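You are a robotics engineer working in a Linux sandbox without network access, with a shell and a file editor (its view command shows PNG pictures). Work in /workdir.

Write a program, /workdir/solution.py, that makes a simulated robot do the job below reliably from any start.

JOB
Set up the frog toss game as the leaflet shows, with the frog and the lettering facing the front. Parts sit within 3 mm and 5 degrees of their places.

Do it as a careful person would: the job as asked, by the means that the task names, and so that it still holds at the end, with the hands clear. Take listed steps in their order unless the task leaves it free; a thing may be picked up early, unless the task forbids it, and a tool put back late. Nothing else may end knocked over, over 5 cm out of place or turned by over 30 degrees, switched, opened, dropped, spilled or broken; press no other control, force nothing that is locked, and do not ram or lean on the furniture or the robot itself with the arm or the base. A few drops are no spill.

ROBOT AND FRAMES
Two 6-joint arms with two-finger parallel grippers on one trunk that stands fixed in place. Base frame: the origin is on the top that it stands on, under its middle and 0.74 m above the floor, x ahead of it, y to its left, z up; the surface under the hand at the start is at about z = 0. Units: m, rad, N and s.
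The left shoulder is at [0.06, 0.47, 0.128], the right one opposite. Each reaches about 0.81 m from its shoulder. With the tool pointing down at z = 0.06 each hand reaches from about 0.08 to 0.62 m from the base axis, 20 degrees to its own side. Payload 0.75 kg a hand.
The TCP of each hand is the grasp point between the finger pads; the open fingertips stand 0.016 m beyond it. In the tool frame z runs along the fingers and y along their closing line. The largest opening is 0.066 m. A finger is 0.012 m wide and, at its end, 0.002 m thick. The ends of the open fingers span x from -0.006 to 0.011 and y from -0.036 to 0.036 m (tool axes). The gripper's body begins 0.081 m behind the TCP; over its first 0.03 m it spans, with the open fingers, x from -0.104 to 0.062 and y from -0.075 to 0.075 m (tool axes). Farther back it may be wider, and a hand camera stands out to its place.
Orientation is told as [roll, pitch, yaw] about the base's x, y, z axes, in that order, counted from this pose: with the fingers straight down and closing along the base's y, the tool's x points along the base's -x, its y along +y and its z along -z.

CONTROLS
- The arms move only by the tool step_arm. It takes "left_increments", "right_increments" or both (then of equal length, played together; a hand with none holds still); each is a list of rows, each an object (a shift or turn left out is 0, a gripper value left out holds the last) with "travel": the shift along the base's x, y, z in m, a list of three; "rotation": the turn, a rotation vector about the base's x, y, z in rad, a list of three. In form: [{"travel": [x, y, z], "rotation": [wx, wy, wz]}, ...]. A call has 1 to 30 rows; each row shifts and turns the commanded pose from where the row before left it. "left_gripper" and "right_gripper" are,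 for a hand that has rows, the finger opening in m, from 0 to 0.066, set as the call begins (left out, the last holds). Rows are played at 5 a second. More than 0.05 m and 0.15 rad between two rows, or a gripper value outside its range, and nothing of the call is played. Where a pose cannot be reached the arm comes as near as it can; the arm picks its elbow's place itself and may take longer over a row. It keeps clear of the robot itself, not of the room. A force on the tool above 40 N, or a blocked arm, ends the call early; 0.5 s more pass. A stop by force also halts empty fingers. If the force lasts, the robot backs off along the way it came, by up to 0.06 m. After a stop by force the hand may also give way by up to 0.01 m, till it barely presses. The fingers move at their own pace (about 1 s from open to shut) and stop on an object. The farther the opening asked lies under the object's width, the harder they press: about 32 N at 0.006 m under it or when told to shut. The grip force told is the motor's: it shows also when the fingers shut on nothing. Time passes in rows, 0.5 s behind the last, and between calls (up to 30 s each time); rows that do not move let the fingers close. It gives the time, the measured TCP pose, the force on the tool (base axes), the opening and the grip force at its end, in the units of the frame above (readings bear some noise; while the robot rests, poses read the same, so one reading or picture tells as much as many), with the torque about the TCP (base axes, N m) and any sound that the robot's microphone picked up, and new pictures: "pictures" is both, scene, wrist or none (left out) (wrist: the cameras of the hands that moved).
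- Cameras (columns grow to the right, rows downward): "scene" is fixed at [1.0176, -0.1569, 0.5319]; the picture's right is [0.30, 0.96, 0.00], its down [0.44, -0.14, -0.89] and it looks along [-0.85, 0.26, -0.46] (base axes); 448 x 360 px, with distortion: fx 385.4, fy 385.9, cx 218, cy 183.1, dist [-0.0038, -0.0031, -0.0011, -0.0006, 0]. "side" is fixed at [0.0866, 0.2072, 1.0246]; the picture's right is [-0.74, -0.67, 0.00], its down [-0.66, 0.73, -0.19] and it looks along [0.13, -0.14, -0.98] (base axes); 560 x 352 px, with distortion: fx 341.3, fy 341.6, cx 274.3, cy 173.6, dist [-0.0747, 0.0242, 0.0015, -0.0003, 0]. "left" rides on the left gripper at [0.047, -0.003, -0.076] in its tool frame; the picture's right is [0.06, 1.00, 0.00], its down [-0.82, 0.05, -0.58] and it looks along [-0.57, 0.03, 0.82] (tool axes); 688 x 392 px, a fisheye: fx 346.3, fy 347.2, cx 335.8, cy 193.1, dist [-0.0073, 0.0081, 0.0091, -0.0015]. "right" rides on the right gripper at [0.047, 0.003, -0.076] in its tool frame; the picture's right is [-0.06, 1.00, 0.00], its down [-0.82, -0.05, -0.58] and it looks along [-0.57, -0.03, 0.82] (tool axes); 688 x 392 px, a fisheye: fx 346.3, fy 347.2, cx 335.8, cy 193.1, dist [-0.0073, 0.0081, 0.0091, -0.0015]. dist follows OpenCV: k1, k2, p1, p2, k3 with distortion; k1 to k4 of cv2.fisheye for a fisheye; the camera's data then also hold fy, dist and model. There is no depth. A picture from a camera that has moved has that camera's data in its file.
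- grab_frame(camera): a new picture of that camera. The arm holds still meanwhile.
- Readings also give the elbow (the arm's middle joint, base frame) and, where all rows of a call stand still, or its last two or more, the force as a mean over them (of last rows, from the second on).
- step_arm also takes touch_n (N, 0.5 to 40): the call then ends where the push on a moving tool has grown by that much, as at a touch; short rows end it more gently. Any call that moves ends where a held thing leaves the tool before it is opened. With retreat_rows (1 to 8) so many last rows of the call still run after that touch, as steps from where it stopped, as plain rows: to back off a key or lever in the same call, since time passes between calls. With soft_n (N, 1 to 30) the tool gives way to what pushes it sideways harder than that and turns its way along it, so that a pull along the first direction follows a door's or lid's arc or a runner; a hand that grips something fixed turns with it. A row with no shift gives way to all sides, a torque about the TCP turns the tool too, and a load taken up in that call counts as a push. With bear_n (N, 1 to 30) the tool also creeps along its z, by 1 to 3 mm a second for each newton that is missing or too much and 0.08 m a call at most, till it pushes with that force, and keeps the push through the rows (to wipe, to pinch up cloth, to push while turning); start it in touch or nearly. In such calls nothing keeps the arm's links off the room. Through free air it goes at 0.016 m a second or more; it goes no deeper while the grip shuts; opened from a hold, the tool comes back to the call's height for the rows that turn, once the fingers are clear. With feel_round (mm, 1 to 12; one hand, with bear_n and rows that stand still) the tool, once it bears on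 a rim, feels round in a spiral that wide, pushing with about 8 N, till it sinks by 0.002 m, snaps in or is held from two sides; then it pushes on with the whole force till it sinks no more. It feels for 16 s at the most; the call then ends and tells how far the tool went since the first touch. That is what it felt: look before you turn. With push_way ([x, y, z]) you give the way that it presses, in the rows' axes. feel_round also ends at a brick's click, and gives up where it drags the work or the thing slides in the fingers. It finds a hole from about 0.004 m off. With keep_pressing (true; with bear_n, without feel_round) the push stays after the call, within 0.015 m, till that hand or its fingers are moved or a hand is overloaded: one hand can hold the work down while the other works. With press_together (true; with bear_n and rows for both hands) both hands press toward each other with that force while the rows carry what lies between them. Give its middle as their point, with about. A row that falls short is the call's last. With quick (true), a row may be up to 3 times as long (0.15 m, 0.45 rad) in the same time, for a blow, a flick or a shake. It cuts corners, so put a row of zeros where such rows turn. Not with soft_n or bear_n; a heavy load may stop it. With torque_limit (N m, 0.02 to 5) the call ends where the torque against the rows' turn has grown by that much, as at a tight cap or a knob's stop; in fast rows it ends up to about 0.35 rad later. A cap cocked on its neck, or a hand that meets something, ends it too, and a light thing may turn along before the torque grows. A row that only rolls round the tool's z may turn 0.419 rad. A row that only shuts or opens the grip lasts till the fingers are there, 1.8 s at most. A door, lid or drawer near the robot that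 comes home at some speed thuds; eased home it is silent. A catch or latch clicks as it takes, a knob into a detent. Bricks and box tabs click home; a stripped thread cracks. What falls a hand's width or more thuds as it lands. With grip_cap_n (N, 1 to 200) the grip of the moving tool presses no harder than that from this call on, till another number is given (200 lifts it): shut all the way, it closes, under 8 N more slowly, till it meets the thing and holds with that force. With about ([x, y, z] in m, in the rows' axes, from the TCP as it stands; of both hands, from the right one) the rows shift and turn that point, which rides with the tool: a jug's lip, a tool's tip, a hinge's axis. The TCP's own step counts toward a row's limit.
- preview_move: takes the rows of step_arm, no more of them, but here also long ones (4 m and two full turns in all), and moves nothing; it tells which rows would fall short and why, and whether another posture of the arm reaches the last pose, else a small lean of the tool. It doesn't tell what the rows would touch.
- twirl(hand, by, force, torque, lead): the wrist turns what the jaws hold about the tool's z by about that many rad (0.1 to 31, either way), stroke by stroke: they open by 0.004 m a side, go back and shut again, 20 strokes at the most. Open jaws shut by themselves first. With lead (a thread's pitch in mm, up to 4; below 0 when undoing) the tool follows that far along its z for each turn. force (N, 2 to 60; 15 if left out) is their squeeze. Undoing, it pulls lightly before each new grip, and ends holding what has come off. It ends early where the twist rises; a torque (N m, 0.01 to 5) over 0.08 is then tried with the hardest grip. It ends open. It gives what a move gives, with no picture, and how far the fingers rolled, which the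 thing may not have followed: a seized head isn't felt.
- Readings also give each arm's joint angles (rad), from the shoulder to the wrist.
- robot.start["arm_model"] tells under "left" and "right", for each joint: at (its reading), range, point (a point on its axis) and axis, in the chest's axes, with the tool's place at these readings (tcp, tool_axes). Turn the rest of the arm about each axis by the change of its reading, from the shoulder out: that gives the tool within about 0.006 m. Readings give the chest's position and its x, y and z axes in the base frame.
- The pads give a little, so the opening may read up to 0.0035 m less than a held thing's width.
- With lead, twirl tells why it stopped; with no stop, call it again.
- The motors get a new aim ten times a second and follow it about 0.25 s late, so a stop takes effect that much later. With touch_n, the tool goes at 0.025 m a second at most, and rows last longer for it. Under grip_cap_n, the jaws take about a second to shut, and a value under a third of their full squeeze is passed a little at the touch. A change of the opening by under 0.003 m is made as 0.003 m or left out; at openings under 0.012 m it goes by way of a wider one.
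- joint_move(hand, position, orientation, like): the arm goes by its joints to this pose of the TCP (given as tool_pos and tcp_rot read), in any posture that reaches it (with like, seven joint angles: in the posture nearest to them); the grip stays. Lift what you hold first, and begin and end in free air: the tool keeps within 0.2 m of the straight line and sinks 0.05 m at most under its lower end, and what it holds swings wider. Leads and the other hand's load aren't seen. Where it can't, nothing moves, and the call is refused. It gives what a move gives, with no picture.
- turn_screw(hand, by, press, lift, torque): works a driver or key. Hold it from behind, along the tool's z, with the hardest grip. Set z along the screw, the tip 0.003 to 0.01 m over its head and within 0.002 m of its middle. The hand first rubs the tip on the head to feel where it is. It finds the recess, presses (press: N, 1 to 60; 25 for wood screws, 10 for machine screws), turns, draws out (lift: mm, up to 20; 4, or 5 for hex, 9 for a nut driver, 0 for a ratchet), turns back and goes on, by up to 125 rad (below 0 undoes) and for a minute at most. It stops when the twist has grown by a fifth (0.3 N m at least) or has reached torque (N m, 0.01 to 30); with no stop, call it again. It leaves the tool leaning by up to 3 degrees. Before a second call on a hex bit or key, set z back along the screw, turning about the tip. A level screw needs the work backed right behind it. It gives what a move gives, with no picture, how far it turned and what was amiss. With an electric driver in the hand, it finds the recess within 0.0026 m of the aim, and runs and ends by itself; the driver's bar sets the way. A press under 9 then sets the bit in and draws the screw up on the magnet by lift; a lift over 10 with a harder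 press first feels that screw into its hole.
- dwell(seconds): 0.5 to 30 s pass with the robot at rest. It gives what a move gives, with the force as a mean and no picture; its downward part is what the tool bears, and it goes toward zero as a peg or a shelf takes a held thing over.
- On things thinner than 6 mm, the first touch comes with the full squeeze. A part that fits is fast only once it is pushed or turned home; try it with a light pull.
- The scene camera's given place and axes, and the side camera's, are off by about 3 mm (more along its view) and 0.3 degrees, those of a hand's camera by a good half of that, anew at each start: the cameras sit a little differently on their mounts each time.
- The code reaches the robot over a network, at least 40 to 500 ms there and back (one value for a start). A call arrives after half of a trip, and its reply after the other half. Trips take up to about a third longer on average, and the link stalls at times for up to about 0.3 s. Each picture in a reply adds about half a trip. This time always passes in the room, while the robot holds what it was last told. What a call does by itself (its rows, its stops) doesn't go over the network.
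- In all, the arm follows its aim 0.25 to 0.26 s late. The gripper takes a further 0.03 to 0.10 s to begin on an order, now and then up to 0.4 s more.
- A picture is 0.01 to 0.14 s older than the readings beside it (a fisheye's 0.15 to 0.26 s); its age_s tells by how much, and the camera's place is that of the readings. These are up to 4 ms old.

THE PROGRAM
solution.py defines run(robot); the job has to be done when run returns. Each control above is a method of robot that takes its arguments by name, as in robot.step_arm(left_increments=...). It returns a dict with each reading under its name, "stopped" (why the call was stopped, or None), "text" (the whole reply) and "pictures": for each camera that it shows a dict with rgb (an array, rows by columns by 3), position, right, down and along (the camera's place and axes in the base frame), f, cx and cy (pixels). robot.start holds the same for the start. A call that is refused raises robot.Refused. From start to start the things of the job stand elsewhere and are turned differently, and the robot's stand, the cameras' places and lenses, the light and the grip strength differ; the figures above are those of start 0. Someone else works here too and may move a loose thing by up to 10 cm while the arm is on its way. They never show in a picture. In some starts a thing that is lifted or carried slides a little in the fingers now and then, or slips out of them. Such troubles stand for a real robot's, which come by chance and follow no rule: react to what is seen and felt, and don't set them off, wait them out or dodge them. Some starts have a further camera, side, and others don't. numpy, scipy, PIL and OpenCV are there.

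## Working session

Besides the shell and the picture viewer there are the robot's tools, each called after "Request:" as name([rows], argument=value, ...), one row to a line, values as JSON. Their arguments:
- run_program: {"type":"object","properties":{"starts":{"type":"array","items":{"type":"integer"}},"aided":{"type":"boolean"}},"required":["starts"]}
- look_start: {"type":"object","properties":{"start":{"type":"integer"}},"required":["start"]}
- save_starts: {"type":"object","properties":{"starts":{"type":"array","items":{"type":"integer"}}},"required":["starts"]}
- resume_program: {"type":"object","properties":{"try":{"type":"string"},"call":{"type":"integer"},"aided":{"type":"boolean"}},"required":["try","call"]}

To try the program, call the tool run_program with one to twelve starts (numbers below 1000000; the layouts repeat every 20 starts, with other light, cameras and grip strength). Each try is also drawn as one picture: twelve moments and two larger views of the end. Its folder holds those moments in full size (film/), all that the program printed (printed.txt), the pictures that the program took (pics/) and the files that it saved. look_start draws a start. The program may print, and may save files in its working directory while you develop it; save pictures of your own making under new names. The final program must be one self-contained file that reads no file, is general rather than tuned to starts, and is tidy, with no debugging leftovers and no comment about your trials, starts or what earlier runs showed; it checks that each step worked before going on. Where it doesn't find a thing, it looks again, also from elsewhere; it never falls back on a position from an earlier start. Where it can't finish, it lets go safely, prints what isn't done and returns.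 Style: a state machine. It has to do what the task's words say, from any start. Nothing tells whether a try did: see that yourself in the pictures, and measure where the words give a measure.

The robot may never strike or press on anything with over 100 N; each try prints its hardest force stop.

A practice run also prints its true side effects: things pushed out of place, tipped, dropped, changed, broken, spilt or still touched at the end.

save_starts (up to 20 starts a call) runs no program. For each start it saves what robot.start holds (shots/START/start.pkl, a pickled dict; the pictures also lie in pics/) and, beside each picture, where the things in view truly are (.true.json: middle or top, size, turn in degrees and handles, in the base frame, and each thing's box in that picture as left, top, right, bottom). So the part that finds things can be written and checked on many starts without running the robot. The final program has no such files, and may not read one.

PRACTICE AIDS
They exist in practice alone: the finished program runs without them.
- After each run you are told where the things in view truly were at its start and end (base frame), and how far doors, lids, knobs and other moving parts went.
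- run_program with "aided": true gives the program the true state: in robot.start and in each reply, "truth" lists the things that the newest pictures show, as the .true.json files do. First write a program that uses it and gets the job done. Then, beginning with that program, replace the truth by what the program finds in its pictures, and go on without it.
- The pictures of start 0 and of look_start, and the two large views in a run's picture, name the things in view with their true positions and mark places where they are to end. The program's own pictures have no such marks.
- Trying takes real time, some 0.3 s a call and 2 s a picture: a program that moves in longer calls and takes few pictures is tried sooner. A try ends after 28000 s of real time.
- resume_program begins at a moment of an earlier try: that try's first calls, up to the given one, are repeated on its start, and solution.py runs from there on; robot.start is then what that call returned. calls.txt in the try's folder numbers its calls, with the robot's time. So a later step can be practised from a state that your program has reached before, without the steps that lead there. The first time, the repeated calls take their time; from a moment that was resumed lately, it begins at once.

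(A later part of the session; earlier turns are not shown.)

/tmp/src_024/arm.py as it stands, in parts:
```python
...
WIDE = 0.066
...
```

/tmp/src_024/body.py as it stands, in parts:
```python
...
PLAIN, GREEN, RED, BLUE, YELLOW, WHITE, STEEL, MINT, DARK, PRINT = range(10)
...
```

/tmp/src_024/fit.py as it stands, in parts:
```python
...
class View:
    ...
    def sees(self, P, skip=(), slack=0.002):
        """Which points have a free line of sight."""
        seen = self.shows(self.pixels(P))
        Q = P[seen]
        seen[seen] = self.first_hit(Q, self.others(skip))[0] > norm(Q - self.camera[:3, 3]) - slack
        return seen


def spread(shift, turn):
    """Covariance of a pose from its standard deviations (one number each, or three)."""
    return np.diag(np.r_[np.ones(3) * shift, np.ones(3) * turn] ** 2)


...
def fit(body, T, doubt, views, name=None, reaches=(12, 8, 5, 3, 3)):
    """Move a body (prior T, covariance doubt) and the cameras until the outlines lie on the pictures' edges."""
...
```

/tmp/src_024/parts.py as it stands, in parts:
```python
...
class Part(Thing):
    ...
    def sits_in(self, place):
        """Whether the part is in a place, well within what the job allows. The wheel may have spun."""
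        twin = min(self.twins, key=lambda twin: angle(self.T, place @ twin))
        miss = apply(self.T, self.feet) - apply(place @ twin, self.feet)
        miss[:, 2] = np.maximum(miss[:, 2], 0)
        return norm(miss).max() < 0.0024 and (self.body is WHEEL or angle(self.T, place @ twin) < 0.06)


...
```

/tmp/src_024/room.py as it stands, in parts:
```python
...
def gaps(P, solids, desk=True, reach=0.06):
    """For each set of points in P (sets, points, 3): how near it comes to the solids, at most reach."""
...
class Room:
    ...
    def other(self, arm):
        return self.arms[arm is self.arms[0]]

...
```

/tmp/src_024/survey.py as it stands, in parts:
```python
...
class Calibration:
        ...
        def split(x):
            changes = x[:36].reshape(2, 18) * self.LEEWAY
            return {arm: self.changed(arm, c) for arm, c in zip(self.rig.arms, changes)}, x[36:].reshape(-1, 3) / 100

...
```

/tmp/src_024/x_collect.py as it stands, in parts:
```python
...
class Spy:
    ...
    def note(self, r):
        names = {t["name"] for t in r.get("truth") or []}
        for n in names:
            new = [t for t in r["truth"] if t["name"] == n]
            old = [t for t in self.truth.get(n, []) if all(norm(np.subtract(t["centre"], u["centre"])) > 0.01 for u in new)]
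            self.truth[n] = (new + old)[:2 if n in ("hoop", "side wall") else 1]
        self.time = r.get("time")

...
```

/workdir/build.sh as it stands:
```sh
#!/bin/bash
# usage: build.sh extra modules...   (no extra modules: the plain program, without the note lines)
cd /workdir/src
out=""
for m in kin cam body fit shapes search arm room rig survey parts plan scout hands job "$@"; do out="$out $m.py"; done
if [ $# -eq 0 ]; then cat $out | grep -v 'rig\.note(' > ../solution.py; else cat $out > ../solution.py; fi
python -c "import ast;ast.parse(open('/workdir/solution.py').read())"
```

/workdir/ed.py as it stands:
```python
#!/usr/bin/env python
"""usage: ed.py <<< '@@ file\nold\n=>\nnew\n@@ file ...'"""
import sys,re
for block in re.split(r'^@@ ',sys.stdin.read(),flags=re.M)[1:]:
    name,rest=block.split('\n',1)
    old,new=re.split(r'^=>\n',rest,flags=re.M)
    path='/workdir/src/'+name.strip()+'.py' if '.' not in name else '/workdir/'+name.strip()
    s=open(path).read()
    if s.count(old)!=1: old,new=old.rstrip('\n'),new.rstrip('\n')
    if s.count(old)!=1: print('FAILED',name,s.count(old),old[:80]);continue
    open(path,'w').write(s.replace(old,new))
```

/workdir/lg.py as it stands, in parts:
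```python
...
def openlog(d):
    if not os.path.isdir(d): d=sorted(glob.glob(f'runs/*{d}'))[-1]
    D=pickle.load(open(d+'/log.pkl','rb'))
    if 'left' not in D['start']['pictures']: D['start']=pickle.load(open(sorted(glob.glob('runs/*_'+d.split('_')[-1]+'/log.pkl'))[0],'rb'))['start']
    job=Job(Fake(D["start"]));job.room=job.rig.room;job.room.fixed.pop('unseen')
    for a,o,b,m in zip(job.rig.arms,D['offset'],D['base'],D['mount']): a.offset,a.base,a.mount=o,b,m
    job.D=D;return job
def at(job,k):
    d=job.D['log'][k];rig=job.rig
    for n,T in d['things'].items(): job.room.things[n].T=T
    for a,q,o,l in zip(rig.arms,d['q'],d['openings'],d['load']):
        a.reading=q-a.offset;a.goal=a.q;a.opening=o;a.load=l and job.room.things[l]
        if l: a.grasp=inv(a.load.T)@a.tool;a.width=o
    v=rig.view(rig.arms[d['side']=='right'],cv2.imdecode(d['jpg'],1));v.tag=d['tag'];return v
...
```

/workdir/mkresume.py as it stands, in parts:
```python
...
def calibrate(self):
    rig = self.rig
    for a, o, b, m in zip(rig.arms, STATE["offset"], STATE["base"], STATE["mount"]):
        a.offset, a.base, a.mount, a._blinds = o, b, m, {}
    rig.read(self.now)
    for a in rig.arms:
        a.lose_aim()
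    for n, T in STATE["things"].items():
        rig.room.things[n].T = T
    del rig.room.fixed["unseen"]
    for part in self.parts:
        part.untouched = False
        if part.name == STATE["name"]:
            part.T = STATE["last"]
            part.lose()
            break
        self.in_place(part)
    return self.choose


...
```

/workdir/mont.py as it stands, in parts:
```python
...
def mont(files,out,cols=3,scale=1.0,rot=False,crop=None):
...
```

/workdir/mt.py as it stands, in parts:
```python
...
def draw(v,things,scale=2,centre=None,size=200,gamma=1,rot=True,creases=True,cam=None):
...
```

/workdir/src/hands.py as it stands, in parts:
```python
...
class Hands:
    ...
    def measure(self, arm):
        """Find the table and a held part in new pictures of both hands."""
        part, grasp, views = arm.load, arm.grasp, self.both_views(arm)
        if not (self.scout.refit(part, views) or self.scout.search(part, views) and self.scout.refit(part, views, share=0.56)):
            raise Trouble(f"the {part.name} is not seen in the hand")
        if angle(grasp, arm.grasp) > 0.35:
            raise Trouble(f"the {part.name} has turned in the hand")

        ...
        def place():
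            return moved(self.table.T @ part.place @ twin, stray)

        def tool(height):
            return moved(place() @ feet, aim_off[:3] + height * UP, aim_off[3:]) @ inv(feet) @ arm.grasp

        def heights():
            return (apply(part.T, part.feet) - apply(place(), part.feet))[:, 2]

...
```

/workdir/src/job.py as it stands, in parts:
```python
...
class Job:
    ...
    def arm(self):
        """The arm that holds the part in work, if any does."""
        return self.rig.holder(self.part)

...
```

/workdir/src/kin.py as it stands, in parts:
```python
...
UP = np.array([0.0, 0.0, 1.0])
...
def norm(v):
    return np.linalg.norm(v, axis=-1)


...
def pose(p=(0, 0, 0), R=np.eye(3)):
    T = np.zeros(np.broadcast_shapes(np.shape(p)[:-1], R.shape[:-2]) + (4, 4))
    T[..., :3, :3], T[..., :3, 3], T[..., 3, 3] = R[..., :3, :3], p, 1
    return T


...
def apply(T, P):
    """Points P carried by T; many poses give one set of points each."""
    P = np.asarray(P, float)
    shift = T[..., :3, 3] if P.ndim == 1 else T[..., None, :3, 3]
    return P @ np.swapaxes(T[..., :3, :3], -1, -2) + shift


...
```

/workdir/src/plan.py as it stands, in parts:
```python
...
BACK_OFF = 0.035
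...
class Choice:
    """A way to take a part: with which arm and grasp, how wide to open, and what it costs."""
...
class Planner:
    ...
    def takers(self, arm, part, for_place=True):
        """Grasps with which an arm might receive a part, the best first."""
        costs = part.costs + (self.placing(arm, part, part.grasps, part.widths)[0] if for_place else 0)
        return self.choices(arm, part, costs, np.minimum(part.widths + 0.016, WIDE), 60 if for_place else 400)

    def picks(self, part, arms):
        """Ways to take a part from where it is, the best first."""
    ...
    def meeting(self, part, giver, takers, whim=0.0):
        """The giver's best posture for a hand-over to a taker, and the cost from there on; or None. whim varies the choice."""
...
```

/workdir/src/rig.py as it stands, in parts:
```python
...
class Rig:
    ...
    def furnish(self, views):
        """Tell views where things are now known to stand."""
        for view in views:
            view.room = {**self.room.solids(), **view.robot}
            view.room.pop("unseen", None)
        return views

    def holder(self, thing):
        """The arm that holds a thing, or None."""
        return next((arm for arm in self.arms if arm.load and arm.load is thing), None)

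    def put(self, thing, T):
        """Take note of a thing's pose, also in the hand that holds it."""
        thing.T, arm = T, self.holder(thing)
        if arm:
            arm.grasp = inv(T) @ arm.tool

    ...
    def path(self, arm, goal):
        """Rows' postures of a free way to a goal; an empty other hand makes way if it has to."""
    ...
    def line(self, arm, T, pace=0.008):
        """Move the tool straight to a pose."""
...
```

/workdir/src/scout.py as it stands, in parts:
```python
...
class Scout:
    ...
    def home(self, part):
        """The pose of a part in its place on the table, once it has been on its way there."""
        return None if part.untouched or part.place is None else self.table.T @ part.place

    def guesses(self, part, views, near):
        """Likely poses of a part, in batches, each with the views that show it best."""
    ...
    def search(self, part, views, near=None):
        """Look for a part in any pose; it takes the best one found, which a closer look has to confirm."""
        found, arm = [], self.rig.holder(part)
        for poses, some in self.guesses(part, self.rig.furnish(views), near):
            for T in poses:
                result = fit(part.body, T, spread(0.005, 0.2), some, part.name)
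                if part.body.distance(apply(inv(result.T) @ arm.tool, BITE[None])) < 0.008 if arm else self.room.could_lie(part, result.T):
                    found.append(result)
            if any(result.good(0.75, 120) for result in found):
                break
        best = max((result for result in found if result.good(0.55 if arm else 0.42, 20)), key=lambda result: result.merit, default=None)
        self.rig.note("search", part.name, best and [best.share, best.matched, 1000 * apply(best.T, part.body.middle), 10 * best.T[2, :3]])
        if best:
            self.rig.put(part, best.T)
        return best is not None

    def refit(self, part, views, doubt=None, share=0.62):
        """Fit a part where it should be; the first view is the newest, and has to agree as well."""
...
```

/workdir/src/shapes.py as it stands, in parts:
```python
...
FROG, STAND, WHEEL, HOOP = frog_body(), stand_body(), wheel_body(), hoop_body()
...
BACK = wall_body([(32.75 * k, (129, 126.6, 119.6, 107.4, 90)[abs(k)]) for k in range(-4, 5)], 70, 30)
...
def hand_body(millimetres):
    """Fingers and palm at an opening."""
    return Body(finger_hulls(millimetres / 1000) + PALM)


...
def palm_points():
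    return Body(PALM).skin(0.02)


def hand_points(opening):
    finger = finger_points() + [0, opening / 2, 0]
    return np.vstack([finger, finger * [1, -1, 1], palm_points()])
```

View /workdir/v/b.png

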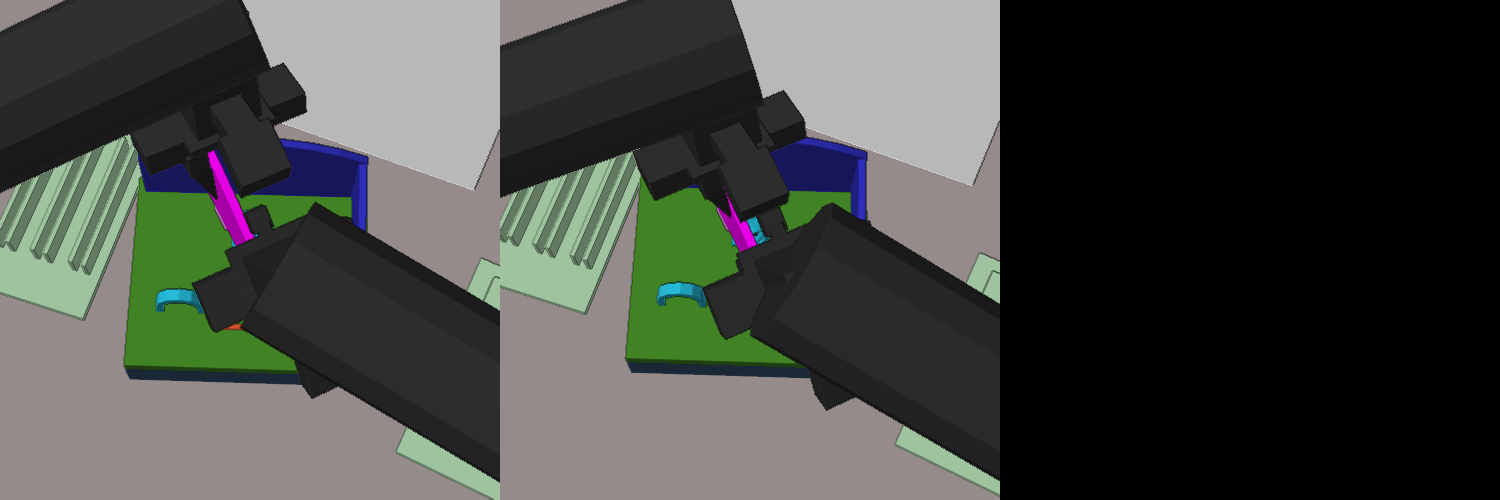

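```bash
cd /workdir && ./ed.py <<'E'
@@ plan
    def access(self, arm, part, T, G, widths, lift, alone=True):
=>
    @staticmethod
    def between_hands(tools, opening, giver, width):
        """The least room between a hand that comes to poses tools and one at pose giver that then lets go and leaves."""
        coming = tools @ pose(-np.outer((0, 0.015, BACK_OFF), UP))[:, None], [(hand_body(round(1000 * width)), giver)]
        opened = hand_body(round(1000 * min(width + 0.012, WIDE)))
        leaving = tools[None], [(opened, giver @ pose(-back * UP)) for back in np.linspace(0, BACK_OFF, 4)]
        return np.min([gaps(apply(T.reshape(-1, 4, 4), points), hand, False, 0.015 + margin).reshape(len(T), -1).min(0) - margin
                       for T, hand in (coming, leaving) for points, margin in ((hand_points(opening), 0), (palm_points(), 0.008))], axis=0)

    def access(self, arm, part, T, G, widths, lift, alone=True):
@@ plan
            some = some[gaps(apply(tools[some], palm_points()), obstacles, reach=0.01) > 0.006] if len(some) else some
=>
            some = some[gaps(apply(tools[some], palm_points()), obstacles, reach=0.01) > 0.006] if len(some) else some
            if len(some) and not alone:
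                giver = self.room.other(arm)
                some = some[self.between_hands(tools[some], width + 0.006, giver.tool, giver.width) > 0.002]
@@ plan
        holding = [(hand_body(round(1000 * opening)), giver.grasp @ pose(-back * UP))
                   for opening, back in ((giver.width, 0), (giver.width + 0.012, 0), (giver.width + 0.012, 0.02))]
=>
@@ plan
            stops = taker.grasp @ pose(-np.outer((0, 0.015, BACK_OFF), UP))
            apart = gaps(apply(stops, hand_points(taker.opening)), holding, False, 0.015).min()
=>
            apart = self.between_hands(taker.grasp[None], taker.opening, giver.grasp, giver.width)[0]
E
grep -n "access(" src/*.py | grep -v x_res | cut -c1-170; sed -n '/def meeting/,/for taker/p' src/plan.py
cat > e10.py <<'E'
# hand-overs in the logs: options with the present planner
from lg import *
import collections
runs=[d for d in sorted(glob.glob('runs/0*')) if int(d[5:8])>=19 and os.path.exists(d+'/log.pkl')]
for d in runs[int(sys.argv[1])::2]:
    job=openlog(d);log=job.D['log'];out=[]
    for k,e in enumerate(log):
        if 'pick' in e['tag'] and any(e['load']) and not e['load'][e['side']=='right'] and k and 'find' in log[k-1]['tag']:
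            at(job,k-1);part=job.room.things[next(l for l in e['load'] if l)];tb=job.table.T
            part.place=min(part.places,key=lambda p:norm((tb@p)[:3,3]-log[-1]['things'][part.name][:3,3])) if log[-1]['things'][part.name] is not None else part.places[0]
            giver=job.rig.holder(part);giver.width=max(giver.opening,.009 if part.paint==RED else 0)
            t=time.process_time();c=job.planner.picks(part,[job.room.other(giver)])
            g=Choice(giver,giver.grasp,giver.width,giver.width);m=job.planner.meeting(part,g,job.planner.takers(job.room.other(giver),part))
            out.append('%s %d %.1f m%s'%(part.name.split()[-1],len(c),c[0].cost if c else -1,'%.1f'%m[1] if m else '-'))
    if out: print(d[5:],' | '.join(out))
E
export OMP_NUM_THREADS=1; (python e10.py 0 > /tmp/n0 & python e10.py 1 > /tmp/n1; wait); cp src/plan.py /tmp/plan_new.py; cp /tmp/src_024/plan.py src/plan.py; (python e10.py 0 > /tmp/o0 & python e10.py 1 > /tmp/o1; wait); cp /tmp/plan_new.py src/plan.py; paste -d'\n' <(cat /tmp/o0 /tmp/o1) <(cat /tmp/n0 /tmp/n1) | cut -c1-200
```

```text
src/plan.py:41:    def access(self, arm, part, T, G, widths, lift, alone=True):
src/plan.py:74:            cost, openings = self.access(arm, part, T, G, widths, lift)
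src/plan.py:95:            costs, openings = self.access(arm, part, part.T, part.grasps, part.widths, (not held) * LIFT * UP, not held)
src/plan.py:118:        total = costs + np.min([self.access(arm, part, part.T, G, widths, LIFT * UP)[0] for arm in self.room.arms], axis=0)
src/plan.py:131:                taking = min(self.access(arm, part, T, part.grasps, part.widths, LIFT * UP)[0].min() for arm in self.room.arms)
    def meeting(self, part, giver, takers, whim=0.0):
        """The giver's best posture for a hand-over to a taker, and the cost from there on; or None. whim varies the choice."""
        room, found = self.room, []
        given, Q = self.comfort(part, giver)
        given += whim * np.sum(self.meetings[:, :3, :3] * room.random.normal(size=(3, 3)), axis=(1, 2))
        for taker in takers:
019_start28 frog 4 4.3 m4.4 | wall 6 1.4 m2.1
019_start28 frog 4 4.3 m4.9 | wall 6 1.4 m2.1
019_start34 wall 4 1.6 m2.0
019_start34 wall 3 1.6 m2.4
019_start36 frog 6 1.7 m1.8 | hoop 6 0.9 m1.0
019_start36 frog 6 1.7 m1.8 | hoop 6 0.9 m1.0
019_start38 frog 6 1.9 m2.3 | wall 6 2.0 m2.4
019_start38 frog 6 1.9 m2.3 | wall 6 2.0 m2.4
021_start100 frog 6 2.2 m7.4
021_start100 frog 6 2.2 m7.4
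021_start110 stand 6 1.5 m1.7
021_start110 stand 6 1.5 m1.7
021_start112 frog 5 2.2 m2.2 | stand 6 1.6 m1.6 | wall 6 2.4 m2.7
021_start112 frog 5 2.2 m2.2 | stand 6 1.6 m1.6 | wall 6 2.4 m2.9
022_start112 wall 3 7.5 m-
022_start112 wall 3 8.2 m-
024_start120 frog 6 2.2 m7.2 | wall 6 1.3 m1.7 | wall 3 5.0 m- | wall 6 1.5 m1.9
024_start120 frog 6 2.2 m7.2 | wall 6 1.3 m1.7 | wall 3 5.2 m- | wall 4 1.5 m2.5
024_start122 frog 6 1.9 m2.6 | wall 6 1.5 m1.8
024_start122 frog 6 1.9 m2.6 | wall 6 1.5 m1.8
024_start124 frog 6 1.8 m1.9 | stand 6 1.5 m1.6 | hoop 6 1.4 m2.4 | wall 5 1.7 m2.7
024_start124 frog 6 1.8 m1.9 | stand 6 1.5 m1.6 | hoop 6 1.4 m2.4 | wall 3 1.7 m4.0
024_start126 frog 6 2.4 m2.9 | wall 6 1.4 m2.4 | wall 6 1.1 m1.4
024_start126 frog 6 2.4 m2.9 | wall 6 1.4 m2.2 | wall 6 1.1 m1.4
025_start127 wall 6 1.2 m1.9 | wall 6 1.0 m2.0
025_start127 wall 6 1.2 m1.9 | wall 6 1.0 m2.0
019_start35 frog 6 1.7 m1.7 | wall 6 1.9 m2.4
019_start35 frog 6 1.7 m1.7 | wall 6 1.9 m2.4
019_start37 hoop 6 1.0 m1.1 | hoop 6 1.0 m1.1 | wall 6 2.4 m2.7
019_start37 hoop 6 1.0 m1.1 | hoop 6 1.0 m1.1 | wall 6 2.4 m2.7
019_start39 stand 6 1.5 m1.7
019_start39 stand 6 1.5 m1.7
021_start111 frog 3 7.6 m- | frog 1 3.9 m4.8 | frog 3 6.9 m- | frog 5 3.3 m4.0 | wall 6 2.5 m2.8
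021_start111 frog 3 7.6 m- | frog 1 3.9 m4.8 | frog 3 6.9 m- | frog 3 3.8 m4.0 | wall 6 2.6 m3.1
023_start112 wall 6 1.1 m1.8
023_start112 wall 6 1.1 m1.8
024_start121 frog 6 1.7 m1.8 | wall 6 1.2 m1.6
024_start121 frog 6 1.7 m1.8 | wall 6 1.2 m1.6
024_start123 frog 6 2.2 m3.3 | wall 6 1.2 m1.7 | wall 3 4.8 m- | wall 6 1.9 m2.9
024_start123 frog 6 2.2 m3.3 | wall 6 1.2 m1.7 | wall 3 5.0 m- | wall 4 2.8 m2.8
024_start125 frog 6 1.8 m2.0
024_start125 frog 6 1.8 m2.0
024_start127 frog 6 1.8 m1.8
024_start127 frog 6 1.8 m1.8
```

```bash
cd /workdir; grep -n "wheel was not found" -B32 -A12 runs/024_start122/notes.txt | cut -c1-170; echo; grep -n "not seen in the hand" -B12 -A6 runs/024_start122/notes.txt | cut -c1-170
```

```text
86- 452 c136 p62 refit mill stand 0.931 [203  80] [215  89] [-0.2 -0.2 0.3 5.9 4.3 -0.5]
87- 452 c136 p62 above [-0.7 1.0 32.6 -0.7 0.6 32.1] [15.1 9.0 -5.7] F [1.0 -1.6 2.1]
88- 455 c140 p64 table 0.949 [194  49] [0.1 -0.2 -0.0 0.0 0.0 -1.2]
89- 455 c140 p64 refit mill stand 0.927 [200  79] [213  88] [0.2 0.1 -0.4 1.4 -2.6 2.8]
90- 455 c140 p64 probe [-1.2 -0.1 19.1 -1.2 -0.2 18.8] [7.9 4.6 -1.8] F [0.3 -2.5 2.8]
91- 459 c145 p66 table 0.867 [185  43] [0.1 0.0 -0.0 0.0 0.0 -0.1]
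92- 459 c145 p66 refit mill stand 0.798 [158  79] [209  88] [-0.2 -0.0 0.2 0.1 -0.5 -3.0]
93- 459 c145 p66 probe [-0.3 0.3 8.7 -0.3 -0.4 8.6] [-2.4 0.8 -12.1] F [0.2 -1.6 4.2]
94- 462 c148 p68 table 0.9 [179  55] [0.1 0.1 -0.0 0.0 0.0 0.3]
95- 462 c148 p68 refit mill stand 0.881 [180  80] [207  88] [-0.0 -0.0 0.1 2.8 -3.6 1.2]
96- 462 c148 p68 down [0.0 0.2 0.4 -0.0 -0.4 0.3] [-1.0 2.4 -11.9] F [-0.3 -0.1 5.3]
97- 462 c148 p68 STATE release mill stand
98- 465 c152 p70 table 0.926 [211 113] [-0.1 -0.1 -0.0 0.0 -0.0 -0.4]
99- 465 c152 p70 refit mill stand 0.927 [200 218] [224 227] [0.1 0.1 -0.2 1.6 -2.7 0.0]
100- 465 c152 p70 placed mill stand [0.2 0.1 0.2 0.7 -0.2 -11.4]
101- 465 c152 p70 STATE choose mill stand
102- 465 c152 p70 STATE find mill wheel
103- 481 c155 p73 table 0.984 [134 217 266] [-0.2 -0.0 0.0 -0.0 -0.0 1.5]
104- 481 c155 p73 refit mill wheel 0.23 [27 31 27] [116 130 123] [2.4 -2.7 -0.5 47.8 103.5 -40.4]
105- 481 c155 p73 search mill wheel 0.527 [77] [477.0 256.3 33.3] [-0.7 1.5 9.9]
106- 508 c159 p76 refit mill wheel 0.275 [26 31 35] [107 105 123] [3.1 0.8 -0.4 171.2 -297.0 -6.7]
107- 508 c159 p76 search mill wheel 0.588 [60] [291.7 247.4 52.8] [-1.8 -0.2 9.8]
108- 532 c163 p79 refit mill wheel 0.44 [46 56 55] [122 132 103] [-2.1 -1.2 -4.6 9.8 -92.6 13.9]
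109- 532 c163 p79 search mill wheel 0.496 [51 69 55] [289.6 246.3 47.5] [-0.7 -0.2 10.0]
110- 532 c163 p79 refit mill wheel 0.474 [41 71 54] [120 129 101] [1.1 1.3 -2.2 11.3 -20.7 3.3]
111- 554 c166 p82 refit mill wheel 0.48 [49 27 71] [ 89  89 128] [1.4 2.0 -2.9 13.1 -37.3 -4.8]
112- 554 c166 p82 search mill wheel 0.498 [75 49 28] [291.0 248.4 44.5] [-0.2 -0.1 10.0]
113- 554 c166 p82 refit mill wheel 0.477 [51 29 64] [ 90  85 127] [0.7 0.1 -0.8 -11.1 10.1 2.7]
114- 577 c169 p85 refit mill wheel 0.358 [58 30 26] [127  96  95] [-1.1 1.3 -0.1 60.6 -18.2 -17.7]
115- 577 c169 p85 search mill wheel 0.462 [37 29] [441.1 293.7 22.6] [-0.3 0.3 10.0]
116- 608 c173 p88 refit mill wheel 0.219 [23 12 58] [134 132 158] [-1.4 -1.4 0.7 30.9 -366.8 -94.4]
117- 608 c173 p88 search mill wheel 0.831 [103] [158.6 -254.3 28.1] [-0.4 -0.3 10.0]
118: 608 c173 p88 TROUBLE the mill wheel was not found
119- 608 c173 p88 STATE recover mill wheel
120- 608 c173 p88 STATE find mill wheel
121- 632 c176 p91 refit mill wheel 0.957 [121 146 130] [130 152 133] [-8.5 -12.1 -6.0 38.5 38.6 32.6]
122- 632 c176 p91 STATE pick mill wheel
123- 632 c176 p91 choice right 0.0275 0.0475 1.09 [0.0 0.0 7.0] [0.0 0.0 -1.0]
124- 640 c178 p92 refit mill wheel 0.973 [113 124 146 131] [114 129 152 133] [-0.0 -0.1 0.2 -1.2 0.1 -3.3]
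125- 645 c183 p92 closed mill wheel 0.0275 0.0269 [1.3 0.5 0.4 -0.8 -5.5 -2.2]
126- 648 c185 p93 refit mill wheel 0.95 [95] [100] [-0.0 -0.1 0.2 -6.2 16.0 1.3]
127- 648 c185 p93 STATE carry mill wheel
128- 648 c185 p93 placing 0.572
129- 659 c187 p93 STATE insert mill wheel
130- 672 c191 p96 table 0.952 [301  96] [0.2 0.0 0.0 0.0 0.0 -0.2]

285-1067 c372 p174 refit first side wall 0.924 [ 69 116 168] [ 75 124 183] [0.2 -0.6 0.9 -3.0 -2.4 -0.9]
286-1073 c378 p174 closed first side wall 0.009 0.0082 [-0.4 1.1 -1.4 0.3 6.6 -1.2]
287-1077 c382 p175 refit first side wall 0.79 [49] [62] [-1.4 1.2 -0.3 3.7 -4.8 21.4]
288-1077 c382 p175 STATE carry first side wall
289-1077 c382 p175 placing 0.709
290-1089 c384 p175 STATE insert first side wall
291-1089 c386 p177 table 0.877 [33 81] [0.3 -1.1 -0.0 -0.0 0.0 -1.3]
292-1089 c386 p177 refit first side wall 0.807 [ 0 46] [ 0 57] [-0.7 0.7 -1.6 25.9 2.3 2.5]
293-1089 c386 p177 above [-1.5 -11.5 30.5 -1.6 -11.6 32.5] [16.7 4.9 1.0] F [-1.8 -14.5 -3.8]
294-1114 c390 p179 table 0.894 [35 66] [-0.5 0.6 0.0 -0.0 0.0 0.8]
295-1114 c390 p179 refit first side wall 0.895 [ 0 17] [ 0 19] [-0.4 0.4 -0.3 -3.0 22.1 -3.5]
296-1114 c390 p179 search first side wall None
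297:1114 c390 p179 TROUBLE the first side wall is not seen in the hand
298-1114 c390 p179 STATE recover first side wall
299-1118 c392 p179 STATE offer first side wall
300-1128 c394 p179 STATE find first side wall
301-1134 c396 p181 refit first side wall 0.955 [187 170] [190 184] [0.4 1.1 1.0 6.6 28.6 3.6]
302-1134 c396 p181 placing 0.746
303-1134 c396 p181 STATE carry first side wall
```

```bash
cd /workdir && grep -n "did not go in" -B40 -A22 runs/024_start124/notes.txt | grep -v " table " | cut -c1-170
```

```text
345-1110 c441 p190 choice right 0.009 0.029 1.65 [-13.0 0.0 35.5] [0.3 0.0 -1.0]
346-1118 c443 p191 refit first side wall 0.91 [ 82  98 135] [ 85 109 152] [0.4 0.3 0.4 1.9 0.8 0.3]
347-1124 c449 p191 closed first side wall 0.009 0.0084 [-0.3 -0.8 3.2 5.4 -0.9 2.8]
348-1128 c453 p192 refit first side wall 0.94 [47] [50] [-0.8 0.2 -0.1 -6.1 -1.8 6.0]
349-1128 c453 p192 STATE carry first side wall
350-1128 c453 p192 placing 1.18
351-1135 c454 p192 STATE insert first side wall
353-1143 c458 p195 refit first side wall 0.928 [107  47] [116  50] [0.6 0.2 1.6 2.4 -1.7 -5.6]
354-1143 c458 p195 above [-0.5 -12.6 41.0 -0.3 -12.7 40.2] [6.9 -5.9 -1.4] F [9.9 9.4 -0.1]
356-1146 c462 p197 refit first side wall 0.927 [118  47] [128  50] [0.0 0.1 0.3 2.5 1.6 -2.3]
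357-1146 c462 p197 probe [-0.5 1.2 21.7 -0.0 1.2 21.5] [3.8 -1.4 -4.3] F [5.6 6.4 2.4]
359-1151 c467 p199 refit first side wall 0.955 [101  48] [106  50] [-0.1 0.1 -0.2 0.3 -0.0 -0.5]
360-1151 c467 p199 probe [0.4 -0.8 16.3 0.6 -0.8 16.3] [5.6 0.3 -1.5] F [-0.6 -0.1 3.7]
362-1155 c472 p201 refit first side wall 0.947 [96 47] [101  50] [0.4 -0.0 0.4 -1.2 -5.1 -3.9]
363-1155 c472 p201 probe [0.8 -0.2 15.0 0.7 -0.3 14.0] [5.6 -7.9 1.6] F [1.7 1.8 2.4]
365-1160 c477 p203 refit first side wall 0.928 [93 49] [102  51] [0.1 0.4 0.5 7.3 -2.2 -3.4]
366-1160 c477 p203 probe [-0.3 -0.4 15.6 -0.2 -0.5 14.6] [10.5 -7.7 -0.9] F [-3.0 -1.9 0.7]
368-1165 c482 p205 refit first side wall 0.923 [107  48] [117  51] [-1.4 -0.5 -0.3 -2.4 35.4 12.5]
369-1165 c482 p205 probe [1.0 1.1 15.1 -0.4 1.1 19.1] [10.2 34.2 11.5] F [9.9 8.6 9.9]
371-1170 c487 p207 refit first side wall 0.946 [107  50] [115  51] [0.8 0.1 -0.0 -0.8 -16.1 -9.9]
372-1170 c487 p207 probe [-0.3 -0.4 18.7 1.2 -0.4 16.5] [7.0 -17.7 -12.6] F [5.8 6.0 9.2]
374-1174 c492 p209 refit first side wall 0.935 [96 47] [101  52] [-0.6 0.2 0.4 3.9 18.8 -0.9]
375-1174 c492 p209 probe [-0.4 0.5 13.4 -0.1 0.5 15.2] [9.6 15.5 -2.7] F [3.5 4.1 3.1]
377-1179 c497 p211 refit first side wall 0.941 [125  49] [134  51] [-0.5 -0.6 0.4 -15.5 9.3 1.9]
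378-1179 c497 p211 probe [-0.2 0.7 18.4 -0.7 0.7 18.9] [-3.2 4.0 3.8] F [6.6 6.4 11.9]
380-1184 c502 p213 refit first side wall 0.911 [107  46] [115  53] [-2.5 0.3 1.4 10.3 69.4 7.8]
381-1184 c502 p213 probe [1.3 0.1 12.3 0.2 -0.2 19.6] [20.7 62.3 9.2] F [7.9 7.3 6.5]
383-1189 c507 p215 refit first side wall 0.945 [124  48] [130  52] [-0.2 0.1 0.2 -6.0 6.8 -10.3]
384-1189 c507 p215 probe [-1.1 -2.2 18.5 0.3 -2.2 18.5] [6.3 0.3 -11.9] F [-1.9 -0.7 6.8]
385:1189 c507 p215 TROUBLE the first side wall did not go in
386-1189 c507 p215 STATE recover first side wall
387-1193 c509 p215 STATE offer first side wall
388-1204 c511 p215 STATE find first side wall
389-1215 c514 p217 refit first side wall 0.935 [113 160] [127 165] [1.7 -1.2 -3.0 -43.3 35.0 -39.1]
390-1215 c514 p217 placing 1.15
391-1215 c514 p217 STATE carry first side wall
392-1215 c514 p217 placing 1.15
393-1227 c516 p217 STATE insert first side wall
395-1234 c519 p220 refit first side wall 0.934 [107  48] [115  51] [-0.2 -0.1 0.0 2.7 2.9 -0.8]
396-1234 c519 p220 above [0.4 -8.7 37.1 -0.2 -8.7 38.1] [3.7 8.3 4.9] F [-5.9 -5.6 0.2]
398-1237 c523 p222 refit first side wall 0.94 [111  47] [117  51] [-0.1 0.2 0.3 2.4 -1.5 1.4]
399-1237 c523 p222 probe [-0.2 0.1 22.9 0.0 0.1 22.5] [6.1 -2.8 -1.6] F [2.6 3.1 1.9]
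401-1242 c528 p224 refit first side wall 0.91 [85 47] [94 51] [0.2 0.2 0.1 7.4 -0.0 -3.8]
402-1242 c528 p224 probe [0.1 0.1 14.1 0.4 0.1 14.4] [10.1 3.0 -2.9] F [0.6 2.7 3.9]
404-1244 c531 p226 refit first side wall 0.956 [82 48] [84 52] [-0.1 0.2 -0.3 5.2 -0.1 -1.6]
405-1244 c531 p226 down [0.1 0.1 0.7 0.4 0.1 0.8] [3.6 1.4 -2.4] F [0.6 0.7 7.8]
406-1244 c531 p226 STATE release first side wall
```

```bash
cd /workdir && head -12 runs/024_start122/notes.txt | cut -c1-170; grep -h "search mill wheel" runs/0{17,18,19,21,24}*/notes.txt | awk '$1<160' | cut -c1-110 | sort -k7 -n | head -14; cat src/search.py | sed -n 1,118p
```

```text
   0 c0 p0 STATE calibrate None
  94 c19 p12 STATE survey None
 122 c25 p17 holder wall board 0.891
 122 c25 p17 holder target board 0.957
 122 c25 p17 search frog 0.879 [109 131 122] [357.0 -92.7 18.0] [0.4 -8.1 -5.9]
 122 c25 p17 search mill stand 0.952 [202 209 208] [233.4 -101.9 18.8] [0.1 -9.3 -3.8]
 122 c25 p17 search mill wheel 0.428 [29 55 32] [311.4 24.3 72.9] [-2.5 2.7 9.3]
 122 c25 p17 STATE choose None
 122 c25 p17 STATE find frog
 164 c28 p20 refit frog 0.919 [ 95 115 143] [100 129 155] [-2.1 0.6 2.9 -9.0 41.1 -30.3]
 164 c28 p20 STATE pick frog
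 164 c28 p20 choice right 0.0444 0.0644 7.01 [0.0 2.0 3.6] [0.0 0.3 1.0]
 122 c25 p17 search mill wheel 0.428 [29 55 32] [311.4 24.3 72.9] [-2.5 2.7 9.3]
 114 c24 p17 search mill wheel 0.858 [130  34  96] [264.2 -296.0 23.5] [0.1 0.1 10.0]
 123 c28 p18 search mill wheel 0.893 [138  63 126] [168.8 -208.6 25.7] [-0.1 0.2 10.0]
 132 c26 p17 search mill wheel 0.905 [137 133 119] [220.1 -260.5 24.6] [-0.0 -0.1 10.0]
 125 c25 p17 search mill wheel 0.908 [ 62 105] [154.3 -252.8 22.0] [-0.2 0.2 10.0]
 115 c24 p17 search mill wheel 0.913 [147 126  83] [149.5 -268.6 22.7] [0.1 0.2 10.0]
 116 c23 p17 search mill wheel 0.916 [126  83 138] [217.7 -202.9 25.2] [0.2 -0.1 10.0]
 117 c26 p18 search mill wheel 0.917 [134 118 145] [175.7 -254.9 24.8] [0.1 -0.0 10.0]
 118 c25 p17 search mill wheel 0.926 [ 70 129   0] [273.4 -239.1 23.1] [-0.1 0.1 10.0]
  94 c23 p17 search mill wheel 0.929 [ 77 143 144] [157.4 -262.2 22.0] [-0.0 0.0 10.0]
 121 c26 p17 search mill wheel 0.93 [ 67 114 124] [263.8 -295.4 23.4] [-0.0 0.0 10.0]
 118 c26 p18 search mill wheel 0.931 [131  94  86] [153.6 -252.5 22.9] [0.1 0.3 10.0]
 115 c24 p17 search mill wheel 0.932 [131  76 148] [168.6 -208.1 24.5] [-0.1 -0.4 10.0]
 109 c23 p17 search mill wheel 0.936 [ 33 131 142] [138.0 -250.6 23.7] [-0.3 0.3 10.0]


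# ---------------------------------------------------------------- searching pictures for shapes

def explained(eye, P, far, hit, paint):
    """Which sight lines through P, meeting a known thing's paint hit after far, could show a paint without it being there."""
    if paint in (WHITE, STEEL):
        return (hit != GREEN) & (eye[2] + np.minimum(far, 2) * unit(P - eye)[:, 2] > 0.0095)
    return np.isin(hit, (paint, PRINT))


class Patch:
    """Part of a view, redrawn round a point: how much each pixel speaks for a paint, and how far one sees there."""

    def __init__(self, view, centre, radius, pixel, paint, skip):
        eye = view.camera[:3, 3]
        self.size = n = int(2 * radius / pixel)
        along = unit(centre - eye)
        u, w = across(along)
        b, a = grid(*[(np.arange(2 * n) + 0.5 - n) * pixel / 2] * 2)
        P = (centre + a[:, None] * u + b[:, None] * w).reshape(2 * n, 2 * n, 3)
        uv = view.pixels(P)
        evidence = (likeness_map(sample(view.rgb, uv), paint, pixel / 2) - 0.4) * view.shows(uv)
        self.evidence = cv2.resize(evidence.astype(np.float32), (n, n), interpolation=cv2.INTER_AREA).ravel()
        P = cv2.resize(P, (n, n), interpolation=cv2.INTER_AREA).reshape(-1, 3)
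        far, paints = view.first_hit(P, view.others(skip))
        self.evidence[cv2.dilate(np.uint8(explained(eye, P, far, paints, paint)).reshape(n, n), np.ones((3, 3))).ravel() > 0] = 0
        self.depth = np.float32(far * (unit(P - eye) @ along) + 0.004)
        axes = np.array([u, w, along])
        axes[:2] = axes[:2] * norm(centre - eye) / pixel + along * n / 2
        self.projection = np.c_[axes, -axes @ eye]

    def scores(self, points, T):
        """For each pose: the evidence in the pixels that the points cover."""
        n, points = self.size, np.c_[points, np.ones(len(points))].T.astype(np.float32)
        scores = []
        for some in np.array_split(T, len(T) * points.shape[1] // 200000 + 1):
            x, y, depth = ((self.projection @ some).astype(np.float32) @ points).transpose(1, 0, 2)
            depth = np.maximum(depth, 1e-3)
            x, y = x / depth, y / depth
            inside = (x >= 0) & (x < n) & (y >= 0) & (y < n)
            pixel = (y.astype(np.int32) * n + x.astype(np.int32)) * inside
            pixel *= depth < self.depth[pixel]
            covered = np.zeros((len(some), n * n), np.float32)
            covered.ravel()[pixel + np.arange(len(some))[:, None] * n * n] = 1
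            scores.append(covered[:, 1:] @ self.evidence[1:])
        return np.concatenate(scores)


def search(layers, seeds, sway, views, pixel, skip=(), twins=(np.eye(4),), count=6, breadth=1200):
    """Climb from seed poses to the distinct poses where the layers (paint, points) best cover their paints.

    sway is the size of the first random steps: three shifts and three turns about the layers' middle.
    """
    random = np.random.default_rng(0)
    points = np.vstack([P for _, P in layers])
    middle = points.mean(0)
    reach = norm(points - middle).max()
    centres = apply(seeds, middle)
    radius = reach + norm(centres - centres.mean(0)).max() + 3 * max(sway[:3])
    patches = [(Patch(view, centres.mean(0), radius, pixel, paint, skip), P - middle) for view in views for paint, P in layers]

    def rate(T):
        return sum(patch.scores(P, T) for patch, P in patches)

    T = seeds @ pose(middle)
    score = rate(T)
    for scale, lines in zip(0.75 ** np.arange(9), np.geomspace(breadth // 8, 2 * count, 9).astype(int)):
        keep = distinct(T, np.argsort(-score), lines, twins, 0.35 * reach, 0.35)
        T, score = T[keep], score[keep]
        steps = random.normal(size=(len(T), int(breadth * scale / len(T)) + 1, 6)) * sway * scale
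        steps *= random.uniform(0.2, 1, steps.shape[:2] + (1,))
        tries = moved(np.repeat(T, steps.shape[1], 0), *np.hsplit(steps.reshape(-1, 6), 2))
        rated = rate(tries).reshape(len(T), -1)
        best = np.arange(len(T)) * rated.shape[1] + rated.argmax(1)
        T = np.where((rated.max(1) > score)[:, None, None], tries[best], T)
        score = np.maximum(score, rated.max(1))
    keep = distinct(T, np.argsort(-score), count, twins, 0.35 * reach, 0.35)
    return T[keep] @ pose(-middle), score[keep] * pixel ** 2 / len(views)


def distinct(T, order, count, twins, shift, turn):
    """The first poses in an order that differ from all earlier ones by more than a shift or a turn."""
    keep, left = [], np.asarray(order)
    while len(left) and len(keep) < count:
        keep.append(left[0])
        turned = np.min([angle(T[left], T[left[0]] @ twin) for twin in twins], axis=0)
        left = left[(norm(T[left, :3, 3] - T[left[0], :3, 3]) > shift) | (turned > turn)]
    return keep


def spots(views, paint, heights, skip=()):
    """Places over the desk where the views agree on a paint that nothing known explains, the clearest first."""
    step = 0.004
    x, y = np.arange(DESK[0, 0], DESK[1, 0], step), np.arange(DESK[0, 1], DESK[1, 1], step)
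    found = []
    for height in heights:
        P = np.stack(grid(x, y, [height]), 1)
        pixels = [view.pixels(P) for view in views]
        seen = np.array([view.shows(uv) for view, uv in zip(views, pixels)])
        shown = np.array([likeness_map(sample(view.rgb, uv).reshape(len(x), len(y), 3), paint, step).ravel() > 0.5
                          for view, uv in zip(views, pixels)])
        seen &= np.sum(shown & seen, 0) > 0.2 * np.sum(seen, 0)
        for view, free in zip(views, seen):
            eye, Q = view.camera[:3, 3], P[free]
            far, hit = view.first_hit(Q, view.others(skip))
            landing = (eye + (Q - eye) * eye[2] / max(eye[2] - height, 1e-3))[:, :2]
            on_desk = np.all((landing > DESK[0]) & (landing < DESK[1]), 1)
            free[free] = (far > norm(Q - eye)) & ~explained(eye, Q, far, hit, paint) & (hit != RED) & (on_desk | np.isfinite(far))
        vote = np.sum(shown & seen, 0) / (np.sum(seen, 0) + 1)
        mask = np.uint8(vote > 0.4).reshape(len(x), len(y))
        labels = (cv2.connectedComponents(cv2.dilate(mask, np.ones((3, 3))))[1] * mask).ravel()
        found += [(np.sum(vote[labels == k] ** 3), P[labels == k].mean(0)) for k in np.flatnonzero(np.bincount(labels) > 3) if k]
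    places = []
    for _, place in sorted(found, key=lambda spot: -spot[0]):
        if all(norm(place[:2] - other[:2]) > 0.035 for other in places):
            places.append(place)
    return places
```

```bash
cd /workdir && cat > e11.py <<'E'
from lg import *
job=openlog('024_start122');at(job,17);th=job.D['log'][17]['things'];W=job.D['log'][92]['things']['mill wheel']
vs=[at(job,k) for k in range(17)];at(job,17);job.rig.furnish(vs);part=job.room.things['mill wheel'];part.T=None
print('board',job.scout.holders[1].centre,'wheel',W[:3,3])
job.rig.furnish(vs)
print([round(v.sees(apply(W,part.points),['mill wheel']).mean(),2) for v in vs])
for poses,some in job.scout.guesses(part,vs,job.scout.holders[1].centre):
    R=[fit(WHEEL,T,spread(.005,.2),some,'mill wheel') for T in poses];b=max(R,key=lambda r:r.merit);print([vs.index(v) for v in some],round(b.share,2),b.matched,(1000*b.T[:3,3]).round())
ims=[draw(vs[k],[(WHEEL,W,'mill wheel')],.7,None,0,gamma=.8) for k in (12,13)];mont(ims,'v/a.png',cols=2)
E
OMP_NUM_THREADS=1 python e11.py
```

```text
board [ 0.24 -0.25  0.01] wheel [ 0.15 -0.27  0.07]
[np.float64(0.0), np.float64(0.0), np.float64(0.0), np.float64(0.4), np.float64(0.0), np.float64(1.0), np.float64(0.0), np.float64(0.0), np.float64(0.0), np.float64(0.0), np.float64(0.0), np.float64(0.0), np.float64(0.15), np.float64(0.89), np.float64(0.0), np.float64(0.0), np.float64(0.0)]
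[13, 12, 5] 0.31 [23 16 55] [ 292. -253.   22.]
[12, 5, 13] 0.32 [31 56 32] [ 287. -249.   25.]
[12, 6, 7] 0.39 [43 42 38] [240.   6.  73.]
[13, 3, 14] 0.36 [45 60  0] [ 317. -245.   84.]
[13, 11, 12] 0.41 [ 0 43  0] [310.  13.  76.]
[2, 1, 4] 0.38 [53 53 59] [238.  14.  77.]
[0, 3, 16] 0.33 [24 35 30] [306.  22.  75.]
[16, 8, 4] 0.39 [48 19 41] [195. 211.  27.]
[11, 16, 15] 0.38 [45 50  0] [375. 232.  17.]
```

View /workdir/v/a.png

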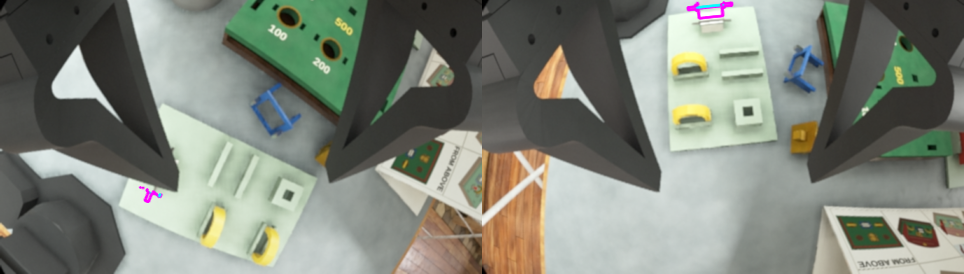

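```bash
cd /workdir && grep -n "last_seen\|\.lose()" src/*.py | grep -v x_res | cut -c1-170 && ./ed.py <<'E'
@@ room
    def lose(self):
        if self.T is not None:
            self.T, self.last_seen = None, self.centre

=>
@@ rig
                part.lose()
=>
                part.T, part.last_seen = None, part.centre
@@ scout
                for part, T in holder.members:
                    part.T = holder.T @ T
=>
                for part, T in holder.members:
                    part.T = holder.T @ T
                    part.last_seen = part.centre
@@ scout
        """Look for a part in any pose; it takes the best one found, which a closer look has to confirm."""
=>
        """Look for a part in any pose. It takes the best one, which a closer look has to confirm; returns how well that fits."""
@@ scout
        if best:
            self.rig.put(part, best.T)
        return best is not None
=>
        if best is None:
            return 0
        self.rig.put(part, best.T)
        if best.share > 0.65:
            part.last_seen = part.centre
        return best.share
@@ scout
        self.rig.put(part, result.T)
        if part.body is BACK
=>
        self.rig.put(part, result.T)
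        part.last_seen = part.centre
        if part.body is BACK
@@ scout
            if views and not boarded and self.search(part, views, seen):
                # In its place a part stands in the walls' shade, so it will do that no other pose fits better.
                at_home = self.home(part) is not None and part.sits_in(self.home(part))
                if norm(part.centre - seen) < 0.02 and self.refit(part, views, share=0.45 if at_home else share):
                    return views
            elif not self.rig.holder(part):
                part.lose()
=>
            found = self.search(part, views, seen) if views and not boarded else 0
            if found and norm(part.centre - seen) < 0.02:
                # In its place a part stands in the walls' shade, so it will do that no other pose fits better.
                at_home = self.home(part) is not None and part.sits_in(self.home(part))
                if self.refit(part, views, share=0.45 if at_home else share):
                    return views
            elif found < 0.6 and not self.rig.holder(part):
                part.T = None
@@ hands
            rig.note("probe", part, place(), arm)
=>
            if part.depth - 0.003 <= heights().max() < part.depth - 0.001:
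                # It may have just gone in, and be held back by friction.
                height -= 0.005
                rig.line(arm, tool(height), 0.002)
                self.measure(arm)
            rig.note("probe", part, place(), arm)
E
sed -i 's/            part.lose()/            part.T, part.last_seen = None, part.centre/' mkresume.py; grep -n "last_seen\|\.lose()" src/*.py | grep -v x_res | cut -c1-170
```

```text
src/job.py:73:        start = part.last_seen if part.T is None else part.centre
src/rig.py:81:                part.lose()
src/room.py:12:        self.T, self.last_seen = None, None
src/room.py:16:            self.T, self.last_seen = None, self.centre
src/scout.py:124:                part.last_seen = self.holders[1].centre
src/scout.py:125:                self.search(part, views, part.last_seen)
src/scout.py:286:        views = self.sweep(self.EVERYWHERE) if attempt % 3 == 2 else self.look_down_on(part.last_seen, 0.06 + part.body.radius)
src/scout.py:288:        return bool(views) and (any(self.find_holder(board, views) for board in boards) or self.search(part, views, part.last_seen))
src/scout.py:308:                part.lose()
src/job.py:73:        start = part.last_seen if part.T is None else part.centre
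src/rig.py:81:                part.T, part.last_seen = None, part.centre
src/room.py:12:        self.T, self.last_seen = None, None
src/scout.py:124:                part.last_seen = self.holders[1].centre
src/scout.py:125:                self.search(part, views, part.last_seen)
src/scout.py:154:                    part.last_seen = part.centre
src/scout.py:246:            part.last_seen = part.centre
src/scout.py:267:        part.last_seen = part.centre
src/scout.py:291:        views = self.sweep(self.EVERYWHERE) if attempt % 3 == 2 else self.look_down_on(part.last_seen, 0.06 + part.body.radius)
src/scout.py:293:        return bool(views) and (any(self.find_holder(board, views) for board in boards) or self.search(part, views, part.last_seen))
```

```bash
cd /workdir && ./ed.py <<'E'
@@ scout
            elif found < 0.6 and not self.rig.holder(part):
=>
            if found < 0.6 and not self.rig.holder(part):
@@ hands
    def release(self, arm, opening):
        arm.load = None
=>
    def release(self, arm, opening):
        part, arm.load = arm.load, None
        part.last_seen = part.centre
E
python mkresume.py 024_start127 124 "back wall" && ./build.sh x_dev x_resume
```

```text
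(no output)
```

Request:
resume_program(try="024_start127", call=264, aided=true)

```text
start 127: the program ran to its end; ended at 988 s after 143 calls; force stops 0; side effects: none; picture: runs/026_start127/film.png
truly, at the start (base frame, m): game table middle [0.32, 0.088, 0.031], turned 173.0 degrees; back wall middle [0.366, 0.395, 0.083], turned 12.0 degrees; side wall middle [0.374, 0.346, 0.062], turned 12.0 degrees; side wall middle [0.384, 0.297, 0.062], turned 12.0 degrees; brass frog middle [0.471, -0.073, 0.021], turned 82.0 degrees; hoop middle [0.42, -0.244, 0.038], turned -96.0 degrees; hoop middle [0.336, -0.235, 0.038], turned -96.0 degrees; mill stand middle [0.331, -0.123, 0.036], turned -88.0 degrees; mill wheel middle [0.246, -0.182, 0.023], turned 129.0 degrees; target board middle [0.335, -0.191, 0.015], turned -96.0 degrees; wall board middle [0.377, 0.346, 0.021], turned -78.0 degrees; frog game leaflet middle [0.656, 0.051, 0.133], turned -91.0 degrees
truly, at the end (base frame, m): game table middle [0.32, 0.088, 0.031], turned 173.0 degrees; back wall middle [0.307, -0.015, 0.118], turned 173.0 degrees; side wall middle [0.195, 0.106, 0.097], turned -97.0 degrees; side wall middle [0.445, 0.076, 0.097], turned -97.0 degrees; brass frog middle [0.315, 0.045, 0.08], turned 173.0 degrees; hoop middle [0.402, 0.127, 0.077], turned -7.0 degrees; hoop middle [0.248, 0.145, 0.077], turned -7.0 degrees; mill stand middle [0.325, 0.136, 0.078], turned 173.0 degrees; mill wheel middle [0.325, 0.135, 0.098], turned 83.0 degrees; wall board middle [0.377, 0.346, 0.021], turned -78.0 degrees; target board middle [0.335, -0.193, 0.015], turned -96.0 degrees
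Trouble: there is no way to take the back wall
Trouble: there is no way to take the back wall
The frog toss game is set up.
time 988 cpu 25 calls 143 pictures 65
```

```bash
cd /workdir && ./build.sh x_dev; df -h . | tail -1
```

```text
/dev/vda        252G  9.7G   72G  12% /
```

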